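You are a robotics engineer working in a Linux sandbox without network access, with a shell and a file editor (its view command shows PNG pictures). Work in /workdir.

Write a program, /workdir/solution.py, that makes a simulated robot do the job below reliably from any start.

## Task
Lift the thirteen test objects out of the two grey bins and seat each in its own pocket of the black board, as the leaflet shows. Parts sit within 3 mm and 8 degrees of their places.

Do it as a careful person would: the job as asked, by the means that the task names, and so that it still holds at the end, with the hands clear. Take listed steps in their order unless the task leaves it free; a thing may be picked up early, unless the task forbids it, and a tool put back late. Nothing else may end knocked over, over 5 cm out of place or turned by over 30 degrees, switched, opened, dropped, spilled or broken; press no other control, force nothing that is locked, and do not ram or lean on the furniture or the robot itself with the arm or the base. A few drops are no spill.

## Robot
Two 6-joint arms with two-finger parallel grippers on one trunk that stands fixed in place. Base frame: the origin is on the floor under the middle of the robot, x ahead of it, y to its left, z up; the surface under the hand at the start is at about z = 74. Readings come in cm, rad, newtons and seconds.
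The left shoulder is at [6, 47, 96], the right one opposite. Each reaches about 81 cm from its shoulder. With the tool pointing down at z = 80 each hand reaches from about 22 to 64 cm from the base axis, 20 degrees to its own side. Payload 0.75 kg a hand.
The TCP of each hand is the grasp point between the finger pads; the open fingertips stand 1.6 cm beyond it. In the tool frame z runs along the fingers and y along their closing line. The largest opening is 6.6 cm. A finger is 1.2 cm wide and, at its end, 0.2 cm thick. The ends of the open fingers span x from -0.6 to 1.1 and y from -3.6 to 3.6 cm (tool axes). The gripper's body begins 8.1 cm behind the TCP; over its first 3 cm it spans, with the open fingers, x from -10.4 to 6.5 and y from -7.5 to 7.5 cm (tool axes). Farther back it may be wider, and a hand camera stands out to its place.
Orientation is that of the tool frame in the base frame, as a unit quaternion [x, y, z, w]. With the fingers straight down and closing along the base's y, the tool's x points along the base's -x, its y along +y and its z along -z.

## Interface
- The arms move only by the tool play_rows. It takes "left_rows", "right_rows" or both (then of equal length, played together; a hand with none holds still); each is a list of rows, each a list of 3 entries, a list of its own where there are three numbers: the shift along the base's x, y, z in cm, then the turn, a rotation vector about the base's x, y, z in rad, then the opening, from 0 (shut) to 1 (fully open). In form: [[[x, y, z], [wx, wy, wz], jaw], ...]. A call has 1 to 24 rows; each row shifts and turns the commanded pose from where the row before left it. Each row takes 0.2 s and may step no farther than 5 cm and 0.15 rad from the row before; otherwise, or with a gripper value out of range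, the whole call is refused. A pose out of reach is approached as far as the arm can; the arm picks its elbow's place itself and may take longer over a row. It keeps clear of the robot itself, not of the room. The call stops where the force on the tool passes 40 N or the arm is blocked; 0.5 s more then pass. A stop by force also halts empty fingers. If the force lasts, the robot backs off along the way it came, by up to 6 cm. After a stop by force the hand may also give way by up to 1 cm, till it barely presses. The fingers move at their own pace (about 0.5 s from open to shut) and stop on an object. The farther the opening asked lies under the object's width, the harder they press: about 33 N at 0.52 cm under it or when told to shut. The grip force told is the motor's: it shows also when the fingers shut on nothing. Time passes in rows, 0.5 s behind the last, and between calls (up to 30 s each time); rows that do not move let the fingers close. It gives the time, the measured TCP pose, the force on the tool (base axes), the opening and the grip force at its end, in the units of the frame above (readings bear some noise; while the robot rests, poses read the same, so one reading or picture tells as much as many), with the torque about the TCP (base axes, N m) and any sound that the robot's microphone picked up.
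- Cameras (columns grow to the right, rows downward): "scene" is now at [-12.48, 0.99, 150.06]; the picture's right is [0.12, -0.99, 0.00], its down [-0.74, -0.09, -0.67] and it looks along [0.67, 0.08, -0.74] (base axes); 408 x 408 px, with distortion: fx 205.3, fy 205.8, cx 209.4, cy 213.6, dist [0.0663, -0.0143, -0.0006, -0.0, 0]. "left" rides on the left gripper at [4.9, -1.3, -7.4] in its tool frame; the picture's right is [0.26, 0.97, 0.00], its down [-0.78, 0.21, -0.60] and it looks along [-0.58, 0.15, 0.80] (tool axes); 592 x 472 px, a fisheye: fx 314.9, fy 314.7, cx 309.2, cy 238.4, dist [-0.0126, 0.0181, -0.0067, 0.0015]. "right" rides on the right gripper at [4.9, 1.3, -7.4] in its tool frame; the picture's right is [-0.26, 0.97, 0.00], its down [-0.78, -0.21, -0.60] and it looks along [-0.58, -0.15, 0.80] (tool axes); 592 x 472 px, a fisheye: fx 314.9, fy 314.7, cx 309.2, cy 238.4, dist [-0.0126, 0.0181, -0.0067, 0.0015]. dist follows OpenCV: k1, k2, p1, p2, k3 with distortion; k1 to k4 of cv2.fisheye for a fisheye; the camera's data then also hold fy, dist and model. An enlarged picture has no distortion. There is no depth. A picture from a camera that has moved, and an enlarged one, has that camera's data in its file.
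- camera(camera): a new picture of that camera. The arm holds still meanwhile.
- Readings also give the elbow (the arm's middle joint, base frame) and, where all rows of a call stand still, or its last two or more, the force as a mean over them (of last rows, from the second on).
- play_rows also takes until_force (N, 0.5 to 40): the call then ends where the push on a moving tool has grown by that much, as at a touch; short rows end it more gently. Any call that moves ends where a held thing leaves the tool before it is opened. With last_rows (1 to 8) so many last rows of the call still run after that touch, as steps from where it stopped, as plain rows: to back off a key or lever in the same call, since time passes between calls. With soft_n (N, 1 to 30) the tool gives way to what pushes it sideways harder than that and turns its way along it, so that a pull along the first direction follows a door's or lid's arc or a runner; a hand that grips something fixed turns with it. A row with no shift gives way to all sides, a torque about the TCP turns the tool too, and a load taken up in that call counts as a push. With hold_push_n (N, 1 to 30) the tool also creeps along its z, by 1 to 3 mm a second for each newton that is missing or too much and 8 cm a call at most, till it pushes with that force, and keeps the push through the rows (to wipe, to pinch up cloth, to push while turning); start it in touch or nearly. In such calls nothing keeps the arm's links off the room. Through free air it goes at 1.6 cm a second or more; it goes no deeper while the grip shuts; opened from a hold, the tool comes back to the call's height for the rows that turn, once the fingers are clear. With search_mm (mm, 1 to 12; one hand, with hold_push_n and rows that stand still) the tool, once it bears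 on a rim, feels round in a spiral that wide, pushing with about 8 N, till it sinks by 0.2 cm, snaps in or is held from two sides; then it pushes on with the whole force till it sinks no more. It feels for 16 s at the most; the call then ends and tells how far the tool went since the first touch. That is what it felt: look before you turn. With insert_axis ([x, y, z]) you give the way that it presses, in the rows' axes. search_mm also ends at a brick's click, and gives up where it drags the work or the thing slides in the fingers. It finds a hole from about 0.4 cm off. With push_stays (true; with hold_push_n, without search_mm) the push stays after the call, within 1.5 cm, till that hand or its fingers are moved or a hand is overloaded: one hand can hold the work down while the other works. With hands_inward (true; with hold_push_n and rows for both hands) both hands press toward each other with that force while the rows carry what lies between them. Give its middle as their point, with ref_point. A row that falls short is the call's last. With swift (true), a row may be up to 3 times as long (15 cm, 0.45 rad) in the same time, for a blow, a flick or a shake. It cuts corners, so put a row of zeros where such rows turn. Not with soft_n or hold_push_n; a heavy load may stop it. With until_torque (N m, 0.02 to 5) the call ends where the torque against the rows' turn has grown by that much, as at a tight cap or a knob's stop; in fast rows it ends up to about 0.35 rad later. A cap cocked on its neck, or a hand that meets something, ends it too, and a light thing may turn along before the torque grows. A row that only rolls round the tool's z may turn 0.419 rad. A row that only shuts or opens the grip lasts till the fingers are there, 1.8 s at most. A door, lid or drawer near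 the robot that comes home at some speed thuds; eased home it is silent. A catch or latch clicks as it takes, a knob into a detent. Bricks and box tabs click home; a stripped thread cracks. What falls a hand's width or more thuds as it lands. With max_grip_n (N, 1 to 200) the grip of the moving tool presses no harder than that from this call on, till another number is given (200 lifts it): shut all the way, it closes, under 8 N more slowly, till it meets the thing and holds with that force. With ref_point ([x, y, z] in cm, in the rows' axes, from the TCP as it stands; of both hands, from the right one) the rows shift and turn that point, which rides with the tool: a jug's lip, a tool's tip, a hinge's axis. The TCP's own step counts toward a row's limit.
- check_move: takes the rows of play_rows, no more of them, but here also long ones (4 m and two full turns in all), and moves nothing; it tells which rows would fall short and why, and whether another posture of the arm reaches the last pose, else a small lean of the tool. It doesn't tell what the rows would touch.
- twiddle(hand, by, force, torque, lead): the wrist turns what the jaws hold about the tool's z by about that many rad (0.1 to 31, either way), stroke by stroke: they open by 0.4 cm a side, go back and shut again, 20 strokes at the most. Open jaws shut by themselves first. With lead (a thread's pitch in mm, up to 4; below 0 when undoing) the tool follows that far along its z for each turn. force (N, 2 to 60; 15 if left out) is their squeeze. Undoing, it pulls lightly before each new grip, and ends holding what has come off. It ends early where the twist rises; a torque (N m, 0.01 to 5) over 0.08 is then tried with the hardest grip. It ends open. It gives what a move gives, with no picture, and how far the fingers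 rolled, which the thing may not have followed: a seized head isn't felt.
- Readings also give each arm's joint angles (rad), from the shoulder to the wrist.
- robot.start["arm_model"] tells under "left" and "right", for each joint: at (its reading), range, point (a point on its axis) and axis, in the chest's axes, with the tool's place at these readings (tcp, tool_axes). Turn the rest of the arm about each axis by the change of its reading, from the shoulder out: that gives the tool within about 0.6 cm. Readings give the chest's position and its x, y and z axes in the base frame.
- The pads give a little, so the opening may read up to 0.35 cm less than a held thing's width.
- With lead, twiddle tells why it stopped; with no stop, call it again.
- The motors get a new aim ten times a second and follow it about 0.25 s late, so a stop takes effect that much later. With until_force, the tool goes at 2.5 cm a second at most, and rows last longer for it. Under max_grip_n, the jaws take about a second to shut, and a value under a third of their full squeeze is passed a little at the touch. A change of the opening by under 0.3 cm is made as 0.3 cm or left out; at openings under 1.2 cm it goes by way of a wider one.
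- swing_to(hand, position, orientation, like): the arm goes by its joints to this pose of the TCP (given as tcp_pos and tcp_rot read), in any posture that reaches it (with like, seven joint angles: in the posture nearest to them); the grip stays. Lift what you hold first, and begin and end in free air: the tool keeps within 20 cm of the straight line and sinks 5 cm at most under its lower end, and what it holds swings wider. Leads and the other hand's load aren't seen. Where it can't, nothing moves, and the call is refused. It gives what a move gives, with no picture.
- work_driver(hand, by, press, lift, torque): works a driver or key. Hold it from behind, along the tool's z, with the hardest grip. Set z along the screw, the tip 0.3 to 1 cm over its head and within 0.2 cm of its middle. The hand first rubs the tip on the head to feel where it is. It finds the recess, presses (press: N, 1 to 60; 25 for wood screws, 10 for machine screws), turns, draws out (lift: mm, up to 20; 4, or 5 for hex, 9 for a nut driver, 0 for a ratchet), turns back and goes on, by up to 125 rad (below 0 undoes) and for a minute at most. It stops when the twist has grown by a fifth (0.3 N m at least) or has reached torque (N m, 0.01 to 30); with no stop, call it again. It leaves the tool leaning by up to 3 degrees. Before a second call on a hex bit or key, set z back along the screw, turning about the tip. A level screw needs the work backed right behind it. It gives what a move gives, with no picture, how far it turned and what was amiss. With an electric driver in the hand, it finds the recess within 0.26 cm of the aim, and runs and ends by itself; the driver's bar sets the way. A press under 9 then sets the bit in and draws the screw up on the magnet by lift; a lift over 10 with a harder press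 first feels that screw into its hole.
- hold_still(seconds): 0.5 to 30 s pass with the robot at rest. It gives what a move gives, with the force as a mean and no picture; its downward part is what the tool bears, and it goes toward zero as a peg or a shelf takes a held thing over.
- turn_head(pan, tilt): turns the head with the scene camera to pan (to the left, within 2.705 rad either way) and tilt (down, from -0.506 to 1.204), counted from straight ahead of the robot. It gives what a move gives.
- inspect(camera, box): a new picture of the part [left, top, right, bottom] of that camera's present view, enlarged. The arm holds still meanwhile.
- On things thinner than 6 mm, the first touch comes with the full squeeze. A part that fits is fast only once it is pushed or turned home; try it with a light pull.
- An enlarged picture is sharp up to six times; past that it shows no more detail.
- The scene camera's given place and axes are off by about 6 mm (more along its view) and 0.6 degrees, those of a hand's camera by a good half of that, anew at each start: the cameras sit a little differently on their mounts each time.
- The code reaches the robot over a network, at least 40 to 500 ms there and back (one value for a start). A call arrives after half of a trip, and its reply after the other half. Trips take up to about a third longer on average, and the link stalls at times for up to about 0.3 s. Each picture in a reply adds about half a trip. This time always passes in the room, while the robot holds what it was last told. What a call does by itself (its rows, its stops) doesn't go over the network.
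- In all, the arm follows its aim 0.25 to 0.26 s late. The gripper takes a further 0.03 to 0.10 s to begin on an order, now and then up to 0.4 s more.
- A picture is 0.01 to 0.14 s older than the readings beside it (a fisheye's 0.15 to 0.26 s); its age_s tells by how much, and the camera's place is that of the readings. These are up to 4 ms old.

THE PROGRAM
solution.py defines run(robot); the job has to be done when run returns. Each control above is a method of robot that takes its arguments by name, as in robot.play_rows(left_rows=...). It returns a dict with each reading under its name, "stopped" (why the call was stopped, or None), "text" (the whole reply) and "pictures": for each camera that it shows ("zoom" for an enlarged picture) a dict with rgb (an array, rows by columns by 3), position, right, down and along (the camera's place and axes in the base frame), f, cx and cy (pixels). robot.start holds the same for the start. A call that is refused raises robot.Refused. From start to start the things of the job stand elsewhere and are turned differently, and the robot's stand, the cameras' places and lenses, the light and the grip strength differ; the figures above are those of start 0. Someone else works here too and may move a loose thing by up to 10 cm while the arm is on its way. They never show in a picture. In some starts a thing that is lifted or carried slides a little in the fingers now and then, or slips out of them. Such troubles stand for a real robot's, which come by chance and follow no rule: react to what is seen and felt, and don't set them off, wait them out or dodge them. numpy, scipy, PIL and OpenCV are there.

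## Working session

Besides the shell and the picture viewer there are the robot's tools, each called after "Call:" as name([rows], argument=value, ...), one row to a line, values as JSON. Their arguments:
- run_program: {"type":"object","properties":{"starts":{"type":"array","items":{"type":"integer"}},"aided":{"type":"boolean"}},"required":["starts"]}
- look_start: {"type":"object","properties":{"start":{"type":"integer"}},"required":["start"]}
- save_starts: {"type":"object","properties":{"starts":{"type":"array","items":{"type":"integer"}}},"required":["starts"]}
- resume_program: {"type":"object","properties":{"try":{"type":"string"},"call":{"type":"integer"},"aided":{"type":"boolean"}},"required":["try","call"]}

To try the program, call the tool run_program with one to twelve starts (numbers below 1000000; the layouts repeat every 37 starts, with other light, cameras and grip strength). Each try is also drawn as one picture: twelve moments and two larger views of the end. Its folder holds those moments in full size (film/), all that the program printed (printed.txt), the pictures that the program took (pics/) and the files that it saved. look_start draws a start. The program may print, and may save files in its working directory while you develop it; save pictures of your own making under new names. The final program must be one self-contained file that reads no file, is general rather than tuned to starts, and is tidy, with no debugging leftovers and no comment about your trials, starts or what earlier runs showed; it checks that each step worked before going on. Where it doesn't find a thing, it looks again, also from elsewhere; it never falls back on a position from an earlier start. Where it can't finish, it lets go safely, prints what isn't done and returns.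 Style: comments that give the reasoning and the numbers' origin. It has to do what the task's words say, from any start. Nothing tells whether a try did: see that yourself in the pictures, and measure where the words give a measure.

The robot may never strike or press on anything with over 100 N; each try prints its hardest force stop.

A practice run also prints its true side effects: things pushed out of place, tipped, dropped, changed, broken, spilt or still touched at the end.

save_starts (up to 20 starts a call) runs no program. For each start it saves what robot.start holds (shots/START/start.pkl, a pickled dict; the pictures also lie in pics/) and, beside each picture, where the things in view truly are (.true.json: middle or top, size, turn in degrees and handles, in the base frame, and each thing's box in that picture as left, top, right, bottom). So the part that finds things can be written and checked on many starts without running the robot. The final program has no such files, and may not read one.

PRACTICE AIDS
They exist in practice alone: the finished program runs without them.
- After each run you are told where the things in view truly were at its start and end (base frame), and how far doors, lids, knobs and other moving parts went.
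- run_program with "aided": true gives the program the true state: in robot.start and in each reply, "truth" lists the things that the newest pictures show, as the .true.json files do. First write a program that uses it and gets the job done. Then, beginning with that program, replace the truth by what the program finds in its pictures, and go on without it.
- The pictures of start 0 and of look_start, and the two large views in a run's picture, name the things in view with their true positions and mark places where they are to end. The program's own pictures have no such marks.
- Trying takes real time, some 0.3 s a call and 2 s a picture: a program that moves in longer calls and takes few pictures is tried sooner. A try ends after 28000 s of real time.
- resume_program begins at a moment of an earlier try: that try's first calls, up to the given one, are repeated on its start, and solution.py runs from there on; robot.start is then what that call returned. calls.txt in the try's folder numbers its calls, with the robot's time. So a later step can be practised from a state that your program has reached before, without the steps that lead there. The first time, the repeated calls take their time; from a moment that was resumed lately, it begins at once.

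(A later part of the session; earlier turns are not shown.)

```bash
cd /workdir && cat src/p3_vision.py
```

```text
# ----------------------------------------------------------------------------------------------
# Vision. There is no depth, so poses come from laying the models' edges on the pictures' edges.
# ----------------------------------------------------------------------------------------------

FIXED = np.full(6, 1e-4)  # the spread of a pose that a fit is to leave alone


def spread(shift, angle):
    """Standard deviations of a pose, from one or three in cm and one or three in degrees."""
    return np.maximum(np.r_[np.broadcast_to(shift, 3), np.broadcast_to(angle, 3) * DEG], 1e-4)


class Body:
    """A model, or a camera, at an uncertain pose. A fit moves T, held toward `expected`."""

    def __init__(self, model, T, sigma=FIXED):
        self.model, self.T, self.expected = model, T, T
        self.prior = self.covariance = np.diag(sigma ** 2) if sigma.ndim == 1 else sigma
        self.support = self.shown = 0.0  # shares of its edge samples: found of those in view, in view of all
        self.evidence = 0.0  # samples found less half of those missed, which ranks rival poses in one picture
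        self.score = 0.0  # of a find in a search: its support, marked down where it is hidden or off colour

    @property
    def lumps(self):
        return [lump.at(self.T) for lump in self.model.lumps]


class View:
    """One picture with its lens."""

    BINS = 12  # directions that edges are sorted into for coarse searches

    def __init__(self, picture):
        self.rgb = np.asarray(picture["rgb"])
        self.size = np.array(self.rgb.shape[1::-1])
        self.f = np.array([picture["f"], picture.get("fy", picture["f"])])
        self.centre = np.array([picture["cx"], picture["cy"]]) - 0.5  # given for pixel corners
        self.fisheye = picture["dist"] if picture.get("model") == "fisheye" else None
        u, _, v = np.linalg.svd(np.c_[picture["right"], picture["down"], picture["along"]])
        self.given = pose(u @ v, picture["position"])
        self.smooth = cv2.GaussianBlur(self.rgb.astype(np.float32), (0, 0), 0.8)
        self.small = cv2.pyrDown(self.smooth)
        logs = np.log(self.small + 12)
        self.slopes = [cv2.Sobel(logs, -1, dx, 1 - dx, scale=1 / 4) for dx in (1, 0)]
        self.maps, self.white, self.colour_blind = {}, np.zeros(3), False
        self.free = np.ones(self.small.shape[:2], np.uint8)  # 0 where the picture is explained already
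        # Most of a picture is plain, so its median slope is that of its grain.
        self.grain = np.median(length(self.smooth[2::3, ::3] - self.smooth[:-2:3, ::3]))

    def pixels(self, camera, points):
        """Where points show; a hand camera's lens follows OpenCV's fisheye model."""
        local = (points - camera[:3, 3]) @ camera[:3, :3]
        if self.fisheye is None:
            scale = 1 / np.maximum(local[..., 2], 1e-3)
        else:
            off_axis = np.hypot(local[..., 0], local[..., 1]) + 1e-9
            angle = np.minimum(np.arctan2(off_axis, local[..., 2]), 1.5)
            scale = angle * np.polyval([*self.fisheye[::-1], 1], angle ** 2) / off_axis
        return local[..., :2] * scale[..., None] * self.f + self.centre

    def contains(self, uv, border=4):
        return ((uv >= border) & (uv < self.size - 1 - border)).all(-1)

    def cells(self, uv):
        """Row and column in the half-size maps."""
        return tuple(np.moveaxis(np.clip(uv / 2 + 0.5, 0, self.size // 2 - 1).astype(int), -1, 0)[::-1])

    def chromas(self, uv):
        return chroma(self.small[self.cells(uv)]) - self.white

    def without(self, camera, bodies, blockers):
        """This view with the edges of known bodies, and all that the blockers cover, left out."""
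        rest, marks = copy.copy(self), Marks(self, camera, bodies, blockers, spacing=2)
        rest.maps, rest.free = {}, self.free.copy()
        for row, column, gain in zip(*self.cells(marks.uv), marks.gain):
            cv2.circle(rest.free, (column, row), int(1.5 + 0.1 * gain), 0, -1)  # 2 mm to either side
        for lump in blockers:
            edges = lump.corners + np.linspace(0, 1, 5)[:, None, None, None] * (lump.corners[:, None] - lump.corners)
            cv2.fillConvexPoly(rest.free, cv2.convexHull(np.int32(self.pixels(camera, edges.reshape(-1, 3)) / 2)), 0)
        return rest

    def edge_map(self, key):
        """For each direction, how clearly an edge with this key lies within 2 px, at half size."""
        if tuple(key) not in self.maps:
            gx, gy = (-slope @ (key if key.any() else LIGHTER).astype(np.float32) for slope in self.slopes)
            size = np.hypot(gx, gy) + 1e-6
            # Strength levels off at a change of 6 to 10 per cent, so that no bright edge outvotes many faint ones.
            strength = self.free * size ** 2 / (size ** 2 + (0.1 if key.any() else 0.06) ** 2)
            layers = []
            for angle in np.arange(self.BINS) * 2 * np.pi / self.BINS:
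                agree = (gx * float(np.cos(angle)) + gy * float(np.sin(angle))) / size
                agree = np.maximum(agree, 0) ** 2 if key.any() else agree ** 2
                layers.append(cv2.dilate(strength * (agree * agree) ** 2, np.ones((3, 3))))
            self.maps[tuple(key)] = cv2.blur(np.dstack(layers), (2, 2), anchor=(0, 0))
        return self.maps[tuple(key)]


class Marks:
    """The edge samples of some bodies that a view should show."""

    def __init__(self, view, camera, bodies, blockers=(), spacing=4):
        self.view, self.camera, eye = view, camera, camera[:3, 3]
        lumps = [body.lumps if len(bodies) > 1 else [] for body in bodies]
        parts, self.totals = [np.zeros((0, 10))], np.ones(len(bodies))
        for i, body in enumerate(bodies):
            local_eye = moved(inverse(body.T), eye)
            rows = body.model.edges(local_eye, np.clip(spacing * np.linalg.norm(local_eye) / view.f[0], 0.1, 0.7))
            self.totals[i] = max(len(rows), 1)
            rows = np.c_[moved(body.T, rows[:, :3]), rows[:, 3:6] @ body.T[:3, :3].T, rows[:, 6:], [i] * len(rows)]
            uv = view.pixels(camera, rows[:, :3])
            rows = rows[view.contains(uv) & (view.free[view.cells(uv)] > 0)]
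            if len(rows):
                others = [lump for k, group in enumerate(lumps) if k != i for lump in group]
                parts.append(rows[~hidden([*others, *blockers], eye, rows[:, :3], 0.12)])
        rows = np.vstack(parts)
        self.points, self.keys, self.owner = rows[:, :3], rows[:, 6:9] * (not view.colour_blind), rows[:, 9].astype(int)
        self.uv = view.pixels(camera, self.points)
        tangent = unit(view.pixels(camera, self.points + 0.01 * rows[:, 3:6]) - self.uv)
        self.normal = np.c_[tangent[:, 1], -tangent[:, 0]]
        outward = unit(np.cross(rows[:, 3:6], self.points - eye))
        self.gain = ((view.pixels(camera, self.points + 0.01 * outward) - self.uv) * self.normal).sum(1) / 0.01
        self.gradient = outward * self.gain[:, None]  # px across the edge for each cm that the point moves

    def sweep(self, uv):
        """Mean edge strength under the samples, for many placings uv[placing, sample]."""
        view, total = self.view, np.zeros(len(uv))
        direction = np.rint(np.arctan2(self.normal[:, 1], self.normal[:, 0]) / (2 * np.pi) * view.BINS).astype(int)
        v, u = view.cells(uv - 1)  # the maps' blur shifts them by half a cell
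        keys, group = np.unique(self.keys, axis=0, return_inverse=True)
        for k, key in enumerate(keys):
            own = group == k
            total += view.edge_map(key)[v[:, own], u[:, own], direction[own] % view.BINS].sum(1)
        return total / max(len(direction), 1)

    def seek(self, window):
        """The offset across each sample of the likeliest edge within its window, and that edge's strength."""
        steps = np.arange(-int(window.max()) - 3, int(window.max()) + 4.0)
        line = self.uv[:, None] + self.normal[:, None] * steps[:, None]
        aside = self.normal[:, None, ::-1] * [1, -1]
        profile = sum(cv2.remap(self.view.smooth, (line + k * aside).astype(np.float32), None, cv2.INTER_LINEAR,
                                borderMode=cv2.BORDER_REPLICATE) for k in (-1.2, 0, 1.2)) / 3
        # The edge's place is taken from the plain values, because logarithms pull it to the dark side.
        slope = length(profile[:, 2:] - profile[:, :-2])
        logs = np.log(profile + 12)
        change = logs[:, :-4] - logs[:, 4:]
        size = np.where(self.keys.any(1)[:, None], (change * self.keys[:, None]).sum(2), length(change))
        before, middle, after = slope[:, :-2], slope[:, 1:-1], slope[:, 2:]
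        # An edge is a peak of the slope at twice the grain, with a change of at least 4 per cent.
        peak = (middle > before) & (middle >= after) & (middle > 2 * self.view.grain) & (size > 0.04)
        strength = np.where(peak, size / (np.abs(size) + 0.15), 0)
        bend = np.minimum(before - 2 * middle + after, -1e-6)
        offset = steps[2:-2] + np.clip(0.5 * (before - after) / bend, -0.5, 0.5)  # the top of a parabola
        share = np.abs(offset) / window[:, None]
        likely = strength * np.exp(-1.5 * share ** 2) * (share < 1)
        best = np.arange(len(likely)), likely.argmax(1)
        return offset[best], strength[best] * (likely[best] > 0)


def fit(views, camera, bodies, blockers=(), looseness=1.0, rounds=5):
    """Moves the camera and the bodies till their edges lie on the views' (robust Gauss-Newton).

    Edges are first sought as far off as `looseness` times the poses' spreads allow, then ever nearer.
    Blockers are lumps in the camera's frame. Returns the share of the samples that found their edge."""
    every = [*bodies, camera]
    prior = block_diag(*[body.prior for body in every])
    stiffness = information = np.linalg.inv(prior)
    found, seen, total = np.zeros((3, len(bodies)))
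    for narrowing in np.r_[2.5 * looseness * 0.5 ** np.arange(rounds - 1), 0]:
        lumps, rows = [lump.at(camera.T) for lump in blockers], []
        for view in views:
            marks = Marks(view, camera.T, bodies, lumps)
            total = marks.totals
            if len(marks.uv) < 3:
                continue
            J = np.zeros((len(marks.uv), len(every), 6))
            arms = marks.points - np.array([body.T[:3, 3] for body in bodies])[marks.owner]
            J[np.arange(len(J)), marks.owner] = np.c_[marks.gradient, np.cross(arms, marks.gradient)]
            J[:, -1] = -np.c_[marks.gradient, np.cross(marks.points - camera.T[:3, 3], marks.gradient)]
            J = J.reshape(len(J), -1)
            noise = np.hypot(0.4, 0.02 * marks.gain)  # 0.4 px in the picture, 0.2 mm in the models
            window = np.minimum(np.hypot(narrowing * np.sqrt(((J @ prior) * J).sum(1)), 4 * noise), 24)
            rows.append((J, noise, window, marks.owner, *marks.seek(window)))
        if not rows:
            break
        J, noise, window, owner, offset, strength = (np.concatenate(column) for column in zip(*rows))
        seen = np.bincount(owner, minlength=len(bodies))
        # Neighbouring samples share their errors: a body counts as 40 independent ones at most.
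        weight = strength / noise ** 2 * np.minimum(1, 40 / seen[owner])
        pull = stiffness @ np.concatenate([gap(body.expected, body.T) for body in every])
        step = np.zeros(len(prior))
        for _ in range(4):
            robust = weight / (1 + ((offset - J @ step) / (0.4 * window)) ** 2) ** 2
            information = stiffness + J.T @ (J * robust[:, None])
            step = np.linalg.solve(information, pull + J.T @ (robust * offset))
        for body, own in zip(every, step.reshape(-1, 6)):
            body.T = nudged(body.T, own)
        fits = np.minimum(2 * strength, 1) * np.exp(-0.5 * ((offset - J @ step) / (1.5 * noise)) ** 4)
        found = np.bincount(owner, fits, len(bodies))
    covariance = np.linalg.inv(information)
    for i, body in enumerate(every):
        body.covariance = covariance[6 * i:6 * i + 6, 6 * i:6 * i + 6]
    for body, hits, count, full in zip(bodies, found, seen, total):
        body.support, body.shown = min(hits / max(count, 1) / body.model.CLARITY, 1), count / full
        body.evidence = hits - (count - hits) / 2
    return found.sum() / (seen.sum() + 15)  # a handful of samples proves nothing


def grid(*spans):
    """All combinations of steps within +- reach, for each (reach, step)."""
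    return np.array(list(itertools.product(*[np.arange(-int(reach / step), int(reach / step) + 1) * step
                                             for reach, step in spans])))


def aim_camera(view, camera, bodies, blockers, reach):
    """The likeliest few poses of a camera that may be up to `reach` times its spread off.

    Of its six ways to move, only the three that shift the picture most are swept."""
    marks = Marks(view, camera.T, bodies, [lump.at(camera.T) for lump in blockers], spacing=9)
    if len(marks.uv) < 10:
        return []
    ways = np.linalg.cholesky(camera.prior).T
    rates = np.array([view.pixels(nudged(camera.T, 0.01 * way), marks.points) - marks.uv for way in ways]) / 0.01
    mix, sizes, _ = np.linalg.svd(rates.reshape(6, -1) / len(marks.uv) ** 0.5, full_matrices=False)
    trials = grid(*[(reach, max(3 / size, reach / 22)) for size in sizes[:3]])
    trials = trials[length(trials) <= reach] @ mix.T[:3]
    scores = np.concatenate([marks.sweep(marks.uv + np.tensordot(batch, rates, 1))
                             for batch in np.array_split(trials, 1 + len(trials) // 2000)])
    scores *= 1 - 0.1 * (length(trials) / reach) ** 2
    best = np.argsort(-scores)[:200]
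    return distinct(zip(scores[best], nudged(camera.T, trials[best] @ ways)), 3, 0.3)


def best_shift(view, camera, model, T, shifts, blockers=(), spacing=5):
    """The score and pose of the best of some small shifts of a model."""
    marks = Marks(view, camera, [Body(model, T)], blockers, spacing)
    if len(marks.uv) < 0.3 * marks.totals[0]:
        return 0.0, T
    rates = np.array([view.pixels(camera, marks.points + 0.01 * axis) - marks.uv for axis in np.eye(3)]) / 0.01
    scores = marks.sweep(marks.uv + np.tensordot(shifts, rates, 1)) * min(1, 0.4 + len(marks.uv) / marks.totals[0])
    return scores.max(), shifted(T, shifts[scores.argmax()])


def distinct(candidates, count, apart):
    """The best few of (score, pose) that differ by `apart` cm, counting 1 cm for each 20 degrees."""
    kept = []
    for _, T in sorted(candidates, key=lambda c: -c[0]):
        if all(np.linalg.norm(gap(T, other) * [1, 1, 1, 3, 3, 3]) > apart for other in kept):
            kept.append(T)
        if len(kept) == count:
            break
    return kept


def find_board(view, camera, board):
    """Sweeps all of the table that both arms reach for the pockets of a board that faces them, then fits it."""
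    shifts = at_height(grid((5, 0.5), (5, 0.5)), 0)
    candidates = [best_shift(view, camera, board, flat_pose(x, y, board.TOP_Z, yaw * DEG), shifts, spacing=3)
                  for x in (45, 55, 65) for y in (-20, -10, 0, 10, 20) for yaw in range(-102, -77, 3)]
    bodies = [Body(board, T, spread((0.5, 0.5, 0.5), (0.5, 0.5, 2))) for T in distinct(candidates, 3, 2)]
    for body in bodies:
        fit([view], Body(None, camera), [body])
    return max(bodies, key=lambda body: body.support)


def find_bin(view, camera, near):
    """Sweeps the table round the pose `near` for a bin's rim."""
    shifts = at_height(grid((6, 0.2), (6, 0.2)), 0)
    return distinct([best_shift(view, camera, Bin(), near @ flat_pose(0, 0, 0, yaw * DEG), shifts, spacing=3)
                     for yaw in range(-10, 11, 2)], 1, 0)[0]


def colour_match(solid, chromas):
    """1 for the solid's own colour, falling off quickly with hue and slowly with saturation, which light changes."""
    if not solid.coloured:
        return np.exp(-0.5 * (np.linalg.norm(chromas - solid.chroma, axis=-1) / 0.16) ** 4)
    along = chromas @ solid.key
    hue = np.arctan2(np.linalg.norm(chromas - along[..., None] * solid.key, axis=-1), along)
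    saturation = np.log(np.maximum(along, 1e-3) / np.linalg.norm(solid.chroma))
    return np.exp(-0.5 * (hue / (16 * DEG)) ** 2 - 0.5 * (saturation / 0.4) ** 2)


def own_colour(view, camera, body, blockers):
    """How well the pixels inside the body's outline have its colour."""
    points = np.vstack([moved(body.T, lump.centre + 0.6 * (lump.corners - lump.centre)) for lump in body.model.lumps])
    points = points[view.contains(view.pixels(camera, points)) & ~hidden(blockers, camera[:3, 3], points, 0)]
    if len(points) < 2:
        return 0.5
    return np.median(colour_match(body.model, view.chromas(view.pixels(camera, points))))


def find_part(solid, view, camera, spots, downs, sigma, lumps):
    """Candidates for a solid that rests at one of the spots (x, y, floor) among some lumps, refined and scored."""
    middles = spots + UP * min(solid.height / 2, 1.4)
    uv = view.pixels(camera, middles)
    # A spot is worth trying if it has the solid's colour, and a fifth of an outline's worth of edges round it.
    radius = solid.hull.radius * view.f[0] / length(middles - camera[:3, 3])
    sums = cv2.integral(np.uint8(view.edge_map(solid.key).max(2) > 0.4))
    (top, left), (bottom, right) = view.cells(uv - radius[:, None]), view.cells(uv + radius[:, None])
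    edginess = (sums[bottom, right] - sums[top, right] - sums[bottom, left] + sums[top, left]) / radius
    worth = view.contains(uv) & (edginess > 2) & (colour_match(solid, view.chromas(uv)) > 0.15)
    if not worth.any():
        return []
    # Within a cell the line of sight changes by 3 degrees either way, so one outline serves all of it.
    spots, cell = spots[worth], 0.11 * length(spots[worth].mean(0) - camera[:3, 3])
    _, group = np.unique(np.c_[np.floor(spots[:, :2] / cell), spots[:, 2]], axis=0, return_inverse=True)
    ways = [(down, yaw) for down in downs for yaw in solid.yaws(down, 12 * DEG)]
    candidates = []
    # An outline takes about a millisecond, so with many ways to lie only the edgiest cells are tried.
    for k in sorted(set(group), key=lambda k: -edginess[worth][group == k].max())[:max(6000 // len(ways), 20)]:
        middle = spots[group == k].mean(0)
        candidates += [best_shift(view, camera, solid, solid.resting(down, *middle, yaw), spots[group == k] - middle)
                       for down, yaw in ways]
    candidates = [(score, T) for score, T in candidates if score > 0.15]
    bodies = [Body(solid, T, sigma) for T in distinct(candidates, min(8 + 2 * len(downs), 20), 0.9)]
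    in_camera = [lump.at(inverse(camera)) for lump in lumps]
    for body in bodies:
        fit([view], Body(None, camera), [body], in_camera, rounds=4)
        body.score = body.support * min(1, 0.3 + body.shown) * (0.4 + 0.6 * own_colour(view, camera, body, lumps))
    return bodies
```

```bash
cd /workdir && cat src/p4_arm.py src/p5_plan.py
```

```text
# ----------------------------------------------------------------------------------------------
# The arms. Three poses of a hand are kept apart: as commanded, as read from the motors, and the
# true one, which is in the frame in which the board was found and is learnt from the hand camera.
# ----------------------------------------------------------------------------------------------


class Trouble(Exception):
    """A step didn't go as planned; the job looks again and plans anew."""


class Impossible(Trouble):
    """Trying again at once won't help."""


class Blocked(Trouble):
    """An arm met something, or fell short for another reason."""


class Arm:
    # Links (cm) and the kink in the upper arm (rad), as in robot.start["arm_model"].
    UPPER, KINK, FORE, HAND = 30.585, 0.196, 30.0, 19.97
    TOOL = np.array([[0, 0, 1], [0, 1, 0], [-1, 0, 0]])
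    # Joint ranges, just within those of the arm model. The elbow is never driven straighter than 0.3,
    # and the wrist is kept bent one way, so that the arm never has to flip its forearm.
    LOW, HIGH = np.array([-3.05, -1.8, 0.3, -3.05, 0.08, -3.05]), np.array([3.05, 1.221, 3.1, 3.05, 2.19, 3.05])
    # A joint rests off its command (mrad) by a constant, by its sag for each cm of the weight's lever, and by
    # friction. These are measured as commands less readings, and only seed an estimate that learns from every move.
    LAGS = np.array([(0, 0, 2.8), (0, 0.42, 2.2), (0, 0.2, 2.2), (0, 1.5, 2.8), (0, 0.6, 2.8), (0, 0, 2.8)])
    LAG_SPREADS = np.array([(1.5, 0, 1.2), (3, 0.1, 0.9), (3, 0.1, 1), (2, 0.8, 1.5), (2, 0.4, 1.5), (2, 0, 1.5)])
    LAG_SCATTER = np.array([1.0, 2.5, 4.0, 2.5, 3.0, 2.5])
    # Spreads of what puts the true pose off the read one: the joints' zeros, their sag under the hand's weight,
    # the shoulder's place, the hand's seat on the wrist, and a rest that changes with posture. Together they
    # make the "some millimetres and 2 to 6 degrees" of the robot's description.
    ERRORS = np.r_[np.full(6, 1.0 * DEG), np.full(6, 0.7 * DEG), spread(0.8, 0.6), spread(0.3, 2.0), spread(0.12, 0.5)]

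    def __init__(self, robot, name):
        self.robot, self.name, self.side = robot, name, 1 if name == "left" else -1
        self.shoulder = np.array(robot.start["arm_model"][name]["point"][1]) + robot.start["chest position"]
        self.mirror = np.array([-self.side, 1, 1, -self.side, 1, -self.side])  # the left joints count the other way
        self.gripper = Gripper(self.side)
        self.read(robot.start)
        self.command, self.jaw = self.forward(self.q), self.gripper.width / Gripper.FULL
        self.offset = np.zeros(6)  # the joints as commanded, less as read
        self.adrift = True  # the commanded pose isn't known exactly
        self.lags, self.lag_covariance = self.LAGS.copy(), np.eye(3) * self.LAG_SPREADS[:, None] ** 2
        self.mount = inverse(self.command) @ View(robot.start["pictures"][name]).given
        self.errors, self.covariance, self.seen_at = np.zeros(len(self.ERRORS)), np.diag(self.ERRORS ** 2), self.q
        self.cargo = None  # a Body in the tool's frame

    def read(self, reply):
        self.q = np.delete(reply[f"{self.name}_joint angles"], 2) * self.mirror  # the third reading is no joint
        self.gripper.width = reply[f"{self.name}_width"]

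    @property
    def empty(self):
        """Whether the fingers have shut on nothing: no part is thinner than 1.4 cm."""
        return self.gripper.width < 0.5

    # Kinematics, for one posture or a stack of them.

    def chain(self, q):
        """The tool's pose, each joint's axis, and a point on each axis."""
        base = about(2, q[..., 0])
        elbow = self.shoulder + (base @ about(1, q[..., 1] + self.KINK))[..., 2] * self.UPPER
        fore = base @ about(1, q[..., 1] + q[..., 2] - np.pi / 2)
        wrist, rolled = elbow + fore[..., 0] * self.FORE, fore @ about(0, q[..., 3])
        hand = rolled @ about(1, q[..., 4]) @ about(0, q[..., 5])
        axes = np.stack([base[..., 2], base[..., 1], base[..., 1], fore[..., 0], rolled[..., 1], hand[..., 0]], -2)
        points = np.stack([self.shoulder + 0 * elbow] * 2 + [elbow] + [wrist] * 3, -2)
        return pose(hand @ self.TOOL, wrist + hand[..., 0] * self.HAND), axes, points

    def forward(self, q):
        return self.chain(q)[0]

    @staticmethod
    def levers(T, axes, points):
        """The lever about each joint of the hand's weight, which is taken to act 12 cm behind the TCP."""
        return np.cross(axes, T[..., None, :3, 3] - 12 * T[..., None, :3, 2] - points)[..., 2]

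    def solve(self, T):
        """The joints for a read pose, and the reach to spare; beyond its reach the wrist stops short."""
        x, y, z = np.moveaxis(T[..., :3, 3] - self.HAND * T[..., :3, 2] - self.shoulder, -1, 0)
        distance, slope = np.sqrt(x * x + y * y + z * z), np.arctan2(np.hypot(x, y), z)
        # The upper arm, which sags 7 mrad past its command, can't be lowered to level: a low wrist needs a bent elbow.
        beyond = np.maximum(slope - self.KINK - self.HIGH[1] - 0.007, 0)
        least = np.maximum(beyond + np.arcsin(np.minimum(np.sin(beyond) * self.UPPER / self.FORE, 1)),
                           self.LOW[2] - self.KINK)
        squares, product = self.UPPER ** 2 + self.FORE ** 2, 2 * self.UPPER * self.FORE
        bend = np.maximum(np.arccos(np.clip((distance ** 2 - squares) / product, -1, 1)), least)
        upper = slope - np.arctan2(self.FORE * np.sin(bend), self.UPPER + self.FORE * np.cos(bend))
        fore = about(2, np.arctan2(y, x)) @ about(1, upper + bend - np.pi / 2)
        R = fore.swapaxes(-1, -2) @ T[..., :3, :3] @ self.TOOL.T
        q = [np.arctan2(y, x), upper - self.KINK, bend + self.KINK, np.arctan2(R[..., 1, 0], -R[..., 2, 0]),
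             np.arccos(np.clip(R[..., 0, 0], -1, 1)), np.arctan2(R[..., 0, 1], R[..., 0, 2])]
        return np.stack(q, -1), np.sqrt(squares + product * np.cos(least)) - distance

    # The true pose. A Kalman filter keeps the errors listed in ERRORS.

    def effects(self, q):
        """The read pose, and how each error shifts and turns the hand from there."""
        T, axes, points = self.chain(q)
        joints = np.concatenate([np.cross(axes, T[..., None, :3, 3] - points), axes], -1).swapaxes(-1, -2)
        sag = self.levers(T, axes, points)[..., None, :] / [1, 50, 30, 8, 8, 8]  # as shares of the usual levers
        lever = T[..., :3, 3] - [50, 0, TABLE_Z]
        rest = np.eye(6) * self.nearness(q)[..., None, None]
        return T, np.concatenate([joints, joints * sag, carried(np.eye(4), lever), carried(T, 0 * lever), rest], -1)

    def nearness(self, q):
        """How much of the posture's own error still holds at q; it fades over 0.8 rad from the last look."""
        return np.exp(-length(q - self.seen_at) / 0.8)

    def true(self, q):
        """The best estimate of the hand's true pose at the readings q."""
        T, effects = self.effects(q)
        return nudged(T, effects @ self.errors)

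    @property
    def tool(self):
        return self.true(self.q)

    def joints_for(self, T):
        """The joints that put the hand truly at T, and the reach to spare."""
        q, spare = self.solve(T)
        for _ in range(2):
            q, spare = self.solve(nudged(T, -self.effects(q)[1] @ self.errors))
        return q, spare

    def expected_camera(self):
        """Moves the filter on to the present posture; gives the camera as it should stand."""
        kept = np.r_[np.ones(len(self.ERRORS) - 6), np.full(6, 0.95 * self.nearness(self.q))]
        self.errors, self.seen_at = self.errors * kept, self.q
        self.covariance = self.covariance * np.outer(kept, kept) + np.diag(self.ERRORS ** 2 * (1 - kept ** 2))
        tool = self.tool
        self.to_camera = carried(np.eye(4), tool[:3, :3] @ self.mount[:3, 3]) @ self.effects(self.q)[1]
        return Body(None, tool @ self.mount, self.to_camera @ self.covariance @ self.to_camera.T)

    def learn(self, camera):
        """Takes over what a fit made of the expected camera."""
        gain = self.covariance @ self.to_camera.T @ np.linalg.inv(camera.prior)
        self.errors = self.errors + gain @ gap(camera.T, camera.expected)
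        self.covariance = self.covariance + gain @ (camera.covariance - camera.prior) @ gain.T

    # Moving.

    def send(self, commands):
        """Plays rows through the commanded poses, within the limits of 5 cm and 0.15 rad a row and 24 rows a call."""
        rows = []
        for T in commands:
            step = gap(T, self.command)
            for left in range(int(max(length(step[:3]) / 4.5, length(step[3:]) / 0.14)) + 1, 0, -1):
                # The robot rounds what it is sent; rounding here keeps track of its commanded pose.
                step = gap(T, self.command) / left
                rows.append([step[:3].round(2).tolist(), step[3:].round(3).tolist(), round(self.jaw, 2)])
                self.command = nudged(self.command, np.r_[rows[-1][0], rows[-1][1]])
        for first in range(0, len(rows), 24):
            reply = self.robot.play_rows(**{f"{self.name}_rows": rows[first:first + 24]})
            self.read(reply)
            slipped = self.cargo and self.empty or "left the tool" in (reply["stopped"] or "")
            if slipped or reply["stopped"] or "out of reach" in reply["text"]:
                self.command, self.offset, self.adrift = self.forward(self.q), np.zeros(6), True
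                if slipped:
                    raise Trouble(f"a part slipped out of the {self.name} hand")
                raise Blocked(f"the {self.name} arm {reply['stopped'] or 'was sent out of its reach'}")

    def swing(self, T):
        """Goes to a pose given outright, after which the commanded pose is known exactly."""
        like = np.insert(self.solve(T)[0] * self.mirror, 2, 0)
        position, orientation = T[:3, 3].round(2), Rotation.from_matrix(T[:3, :3]).as_quat().round(3)
        self.read(self.robot.swing_to(hand=self.name, position=position.tolist(), orientation=orientation.tolist(),
                                      like=like.tolist()))
        self.command, self.adrift = pose(Rotation.from_quat(orientation).as_matrix(), position), False
        self.offset = self.solve(self.command)[0] - self.q

    def lag_terms(self, q, direction):
        """What the three lags of each joint are multiplied by; friction grows with the load on the joint."""
        levers = self.levers(*self.chain(q))
        return np.stack([1 + 0 * levers, levers, direction * np.maximum(np.abs(levers) / 10, 1)], -1)

    def learn_lags(self, direction):
        """One step of recursive least squares for each joint that has just moved."""
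        terms = self.lag_terms(self.q, direction)
        self.lag_covariance[:, 0, 0] += 0.3 ** 2  # the constant may drift
        shared = (self.lag_covariance @ terms[..., None])[..., 0] * np.abs(direction)[:, None]
        gain = shared / ((shared * terms).sum(1) + self.LAG_SCATTER ** 2)[:, None]
        surprise = 1000 * self.offset - (terms * self.lags).sum(1)
        self.lags += gain * np.clip(surprise, -4 * self.LAG_SCATTER, 4 * self.LAG_SCATTER)[:, None]
        self.lag_covariance -= gain[:, :, None] * shared[:, None]

    def follow(self, path, pace, touching=False):
        """Moves through the postures in `path` at up to `pace` cm a row.

        Each joint's command leads it by its lag, so where a joint turns back its slack is taken up first.
        A move that may end `touching` something tells nothing of the lags."""
        commands, last, turned_at, direction = [self.q + self.offset], self.q, self.q, np.zeros(6)
        for q in path:
            moving = np.abs(q - turned_at) > 0.0008  # half an encoder's step
            direction, turned_at = np.where(moving, np.sign(q - turned_at), direction), np.where(moving, q, turned_at)
            lead = np.where(direction, (self.lag_terms(q, direction) * self.lags).sum(1) / 1000, self.offset)
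            commands, last = commands + [last + lead, q + lead], q
        commands = np.clip(commands, self.LOW, self.HIGH)
        steps = gap(self.forward(commands[1:]), self.forward(commands[:-1]))
        way = np.r_[0, np.cumsum(np.maximum(length(steps[:, :3]), self.HAND * length(steps[:, 3:])))]
        # The arm strays by about a twentieth of its step and takes some six rows to get over it, so
        # the last rows shrink by 0.3 each; it then lands within about a millimetre.
        stations, step = [0.0], 0.0
        while len(stations) < 2 or stations[-1] < way[-1]:
            step = min(pace, step + 0.6, 0.3 * (way[-1] - stations[-1]) + 0.025)
            stations.append(stations[-1] + step)
        self.send(self.forward(np.array([np.interp(stations[1:], way, joint) for joint in commands.T]).T))
        self.offset = commands[-1] - self.q
        if not (touching or self.adrift):
            # A free move ends within 1 cm of its goal, but so soft an arm can be held back without a stop by force.
            if length(gap(self.forward(self.q), self.forward(np.clip(last, self.LOW, self.HIGH)))[:3]) > 2:
                self.adrift = True
                raise Blocked(f"the {self.name} arm is held back")
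            self.learn_lags(direction)

    def line_to(self, T, pace=1.2, touching=False):
        """Moves the hand in a straight line to the true pose T."""
        start = self.tool
        shares = np.linspace(0, 1, int(length(gap(T, start)[:3]) / 0.5) + 2)[1:, None]
        self.follow(self.joints_for(nudged(start, gap(T, start) * shares))[0], pace, touching)

    def set_jaw(self, width):
        self.jaw = float(np.clip(width / Gripper.FULL, 0, 1))
        self.send([self.command])

    def points(self):
        """Points round the hand and what it holds, in the tool's frame."""
        points = self.gripper.points(max(self.gripper.width, self.jaw * Gripper.FULL))
        return points if self.cargo is None else np.vstack([points, moved(self.cargo.T, self.cargo.model.hull.corners)])

    def rise(self, terrain):
        """Goes straight up till the hand and what it holds are clear for travel."""
        for _ in range(3):
            lift = terrain.lift(self.tool[None], self.points())[0] + 3 * self.adrift  # swing_to needs free air
            if lift < 0.6:
                break
            self.line_to(shifted(self.tool, UP * lift))
            if self.adrift:
                self.swing(self.forward(self.q + self.offset))

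    def travel(self, T, terrain):
        """Goes by the joints to T, or to where it is clear above T, and over all that lies between."""
        self.rise(terrain)
        if self.adrift:
            self.swing(self.forward(self.q + self.offset))
        poses = self.true(np.linspace(self.q, self.joints_for(T)[0], 41))
        heights, lifts = poses[:, 2, 3], terrain.lift(poses, self.points())
        if self.cargo is None:
            # Someone may have moved a part, so an empty hand passes 1.5 cm over the tallest that a bin could hold.
            tallest = Bin.FLOOR_Z + max(solid.height for solid in SOLIDS)
            lifts = np.maximum(lifts, tallest + 1.5 - moved(poses, self.points())[..., 2].min(1))
        way = np.r_[0, np.cumsum(length(gap(poses[1:], poses[:-1]) * [1, 1, 0, 8, 8, 8]))]
        # Where the hand is fast it strays more, so it gets up to 1 cm more room there.
        lowest = heights + lifts + np.minimum(np.minimum(way, way[-1] - way) / 6, 1)
        # Climbs start early, at a slope of 1 in 1, and there are no dips between two humps.
        wanted = np.maximum((lowest - np.abs(way - way[:, None])).max(1), np.linspace(heights[0], T[2, 3], len(way)))
        wanted = np.minimum(np.maximum.accumulate(wanted), np.maximum.accumulate(wanted[::-1])[::-1])
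        self.follow(self.joints_for(shifted(poses, np.outer(wanted - heights, UP)))[0], 2.6)
# ----------------------------------------------------------------------------------------------
# Planning. The far pockets are reached only with an outstretched arm and a hand that leans by up
# to 60 degrees, which a bin's walls rarely allow, and some only by the other arm. So a part is
# set down on the table and taken anew wherever no single grip is good at both ends.
# ----------------------------------------------------------------------------------------------

HOPELESS, AWKWARD = 1000.0, 30.0  # costs; a move that is easy in every way costs about 1
RELEASE = 0.45  # how far each finger is drawn back from a part that has been put down


class Terrain:
    """The height of whatever stands on the table. Hands come straight down, so heights tell all."""

    CELL, CORNER, SHAPE = 0.25, np.array([5.0, -80.0]), (380, 640)  # a map of all that the arms reach
    # Margins (cm) beside and above things, and the cost of a hand that comes within them.
    # The first is about how well a hand is placed, the last how far a fast one strays.
    MARGINS = np.array([(0.2, 0.05, HOPELESS), (0.5, 0.2, 3.0), (0.9, 0.4, 1.0), (1.5, 0.7, 0.4)])

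    def __init__(self, lumps):
        height = np.full(self.SHAPE, TABLE_Z, np.float32)
        for lump in lumps:
            (i0, j0), (i1, j1) = self.cells(lump.corners.min(0)), self.cells(lump.corners.max(0))
            xy = self.CORNER + self.CELL * (np.dstack(np.mgrid[i0:i1 + 1, j0:j1 + 1]) + 0.5)
            upward = np.where(np.abs(lump.planes[:, 2]) < 1e-4, 1e-4, lump.planes[:, 2])
            # Upright faces are moved out by half a cell, so that thin walls don't fall between cells.
            z = (0.1 * length(lump.planes[:, :2]) - xy @ lump.planes[:, :2].T - lump.planes[:, 3]) / upward
            top = np.minimum(z[..., upward > 0].min(-1), lump.corners[:, 2].max())
            patch = height[i0:i1 + 1, j0:j1 + 1]
            patch[:] = np.where(top >= z[..., upward < 0].max(-1), np.maximum(top, patch), patch)
        sizes = 2 * np.rint(self.MARGINS[:, 0] / self.CELL).astype(int) + 1
        discs = [cv2.getStructuringElement(cv2.MORPH_ELLIPSE, (size, size)) for size in sizes]
        self.heights = np.dstack([cv2.dilate(height, disc) for disc in discs]) + np.float32(self.MARGINS[:, 1])

    def cells(self, points):
        cells = np.clip((points[..., :2] - self.CORNER) / self.CELL, 0, np.array(self.SHAPE) - 1)
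        return np.moveaxis(cells, -1, 0).astype(int)

    def intrusion(self, points):
        """How deep each set of points dips into each margin."""
        i, j = self.cells(points)
        return (self.heights[i, j] - points[..., 2:].astype(np.float32)).max(-2)

    def cost(self, points):
        return np.clip(self.intrusion(points) / 0.2, 0, 1) @ self.MARGINS[:, 2]

    def lift(self, tools, points):
        """How far each pose of a hand has to rise to pass 1.5 cm over everything."""
        return self.intrusion(moved(tools, points))[:, -1] + 0.8


class Grips:
    """The ways to hold a solid: tool poses in its frame, with the jaws' widths and a cost for each."""

    # How much less deep than usual the fingertips go, the play between each open finger and the solid,
    # and the cost of that. The hand is placed to about 0.2 cm, so the last way is left for tight corners.
    WAYS = [(0, 0.75, 0), (0.3, 0.75, 3), (0.3, 0.25, 10)]

    def __init__(self, solid, tools, widths, costs, plays):
        self.solid, self.tools, self.widths, self.costs = solid, tools, widths, costs
        across = np.abs(moved(inverse(tools), solid.hull.corners)[..., 1]).max(1)
        self.openings = np.minimum(2 * (across + plays), Gripper.FULL)

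    @classmethod
    def of(cls, solid, thorough):
        """Each pinch, either way round and from every 5 degrees about it, but for twins of one another.

        Only a thorough set has the awkward pinches and ways."""
        kept, known = [], set()
        for (axis, middle, width, cost), (back, play, extra) in itertools.product(solid.pinches, cls.WAYS):
            if (cost >= 5 or extra) and not thorough:
                continue
            down = np.array([0, 1.0, 0]) if abs(axis[2]) > 0.9 else -UP
            ways = [(axis, 0)] if isinstance(solid, Ball) else itertools.product((axis, -axis), range(0, 360, 5))
            for y, angle in ways:
                z = turn(y * angle * DEG) @ down
                tool = pose(np.c_[np.cross(y, z), y, z], middle - back * z) @ pose(t=-Gripper.PAD)
                if (play, *np.rint(tool * 97).flat) not in known:
                    known |= {(play, *np.rint(twin * 97).flat) for twin in solid.turns @ tool}
                    kept.append((tool, width, cost + extra, play))
        return cls(solid, *map(np.array, zip(*kept)))

    def rate(self, arm, place, terrain, openings):
        """For each grip, the cost and pose of the best hand that holds the solid so at `place`."""
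        tools = (place @ self.solid.turns)[None] @ self.tools[:, None]
        costs = np.full(tools.shape[:2], HOPELESS)
        # A hand that leans by more than 66 degrees, or 22 to the side, would have its body on the table.
        tried = (tools[..., 2, 2] < -np.cos(66 * DEG)) & (np.abs(tools[..., 2, 1]) < np.sin(22 * DEG))
        if tried.any():
            tried[tried] = arm.solve(tools[tried])[1] > -3
        if tried.any():
            costs[tried] = posture_cost(arm, tools[tried])
            # Of the many turns of a round solid, only the handiest are checked for room.
            tried &= (costs < HOPELESS) & (costs <= np.sort(costs, 1)[:, :100 if len(costs) == 1 else 24][:, -1:])
            costs[~tried] = HOPELESS
            costs[tried] += terrain.cost(moved(tools[tried], arm.gripper.points(openings[np.nonzero(tried)[0]])))
        best = np.arange(len(costs)), costs.argmin(1)
        return costs[best], tools[best]


def posture_cost(arm, tools):
    """The cost of each of some poses of a hand: nothing where it is easy, then growing with the square."""
    q, spare = arm.joints_for(tools)

    def over(value, easy, scale):
        return (np.maximum(value - easy, 0) / scale) ** 2

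    # The hand leans with its camera underneath, which then sees the board ever more edgewise.
    lean = np.arcsin(-tools[:, 2, 0])
    cost = over(lean, 15 * DEG, 30 * DEG) + over(-lean, 0, 30 * DEG) + over(np.abs(tools[:, 2, 1]), 0, 0.15)
    # Reach has to be left for corrections. A motor's zero can be a degree off, so the shoulder may
    # meet its stop at a reading of 1.20 already.
    cost += over(-spare, -2.5, 1.5) + over(-spare, -0.5, 0.25) + over(q[:, 1], 1.17, 0.01)
    # The wrist keeps away from its stops, and from being straight, where a small step rolls it far.
    cost += (over(np.abs(q[:, 3]), 0.8, 0.8) + over(-q[:, 4], -0.6, 0.2) + over(q[:, 4], 1.8, 0.25)
             + over(np.abs(q[:, 5]), 1.0, 2.0) + over(np.abs(q[:, 5]), 2.6, 0.2))
    within = ((q[:, 3:] > arm.LOW[3:] + 0.05) & (q[:, 3:] < arm.HIGH[3:] - 0.05)).all(1)
    return np.where(within & (spare > -0.3), cost, HOPELESS)


class Plan:
    """The cheapest way from where a solid is to its seat, with up to two stops on the way.

    Stops and seats are (pose, cost) pairs, and each stop gets the cost of going on from there."""

    MOVE = 4.0  # the cost of one more pick and place

    def __init__(self, grips, arms, terrain, seats, stops):
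        self.grips, self.arms, self.terrain, self.seats, self.stops = grips, arms, terrain, seats, stops
        # For each arm and grip, the cost of the rest of the way: straight to the seat, and by any way.
        self.direct = np.array([np.min([self.putting(arm, grips, T)[0] + cost for T, cost in seats[arm]], 0)
                                for arm in arms])
        self.onward, self.stop_costs = self.direct, None

    def putting(self, arm, grips, place):
        return grips.rate(arm, place, self.terrain, grips.widths + 2 * RELEASE)

    def add_stops(self):
        """Rating the stops takes seconds, so it is left till one could be of use."""
        if self.stop_costs is None:
            grips, self.stop_costs = self.grips, np.zeros(0)
            if self.stops:
                at_stop = np.array([[grips.rate(arm, T, self.terrain, grips.openings)[0] + cost / 2
                                     for arm in self.arms] for T, cost in self.stops])
                for _ in range(2):
                    self.stop_costs = self.MOVE + (at_stop + grips.costs + self.onward).min((1, 2))
                    self.onward = np.minimum(self.onward, (at_stop + self.stop_costs[:, None, None]).min(0))

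    def first_grip(self, place):
        """The cost of the whole way from `place`, and the arm, grip and hand pose to begin it with."""
        costs, tools = zip(*[self.grips.rate(arm, place, self.terrain, self.grips.openings) for arm in self.arms])
        costs = np.array(costs) + self.grips.costs
        if (costs + self.direct).min() > costs.min() + self.direct.min() + self.MOVE:
            self.add_stops()
        a, g = np.unravel_index((costs + self.onward).argmin(), costs.shape)
        return (costs + self.onward)[a, g], self.arms[a], g, tools[a][g]

    def destination(self, arm):
        """Where to take the solid as it now lies in the hand: the cost, the solid's place and the hand's pose."""
        grip = Grips(self.grips.solid, inverse(arm.cargo.T)[None], np.array([arm.gripper.width]), np.zeros(1), 0)

        def rated(places):
            ratings = [self.putting(arm, grip, T) for T, _ in places]
            return [(costs[0] + cost, T, tools[0]) for (T, cost), (costs, tools) in zip(places, ratings)]

        options = rated(self.seats[arm])
        if min(option[0] for option in options) > min(self.direct.min() + 2 * self.MOVE, HOPELESS - 1):
            self.add_stops()
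            options += rated([(T, cost / 2 + rest) for (T, cost), rest in zip(self.stops, self.stop_costs)])
        return min(options, key=lambda option: option[0])
```

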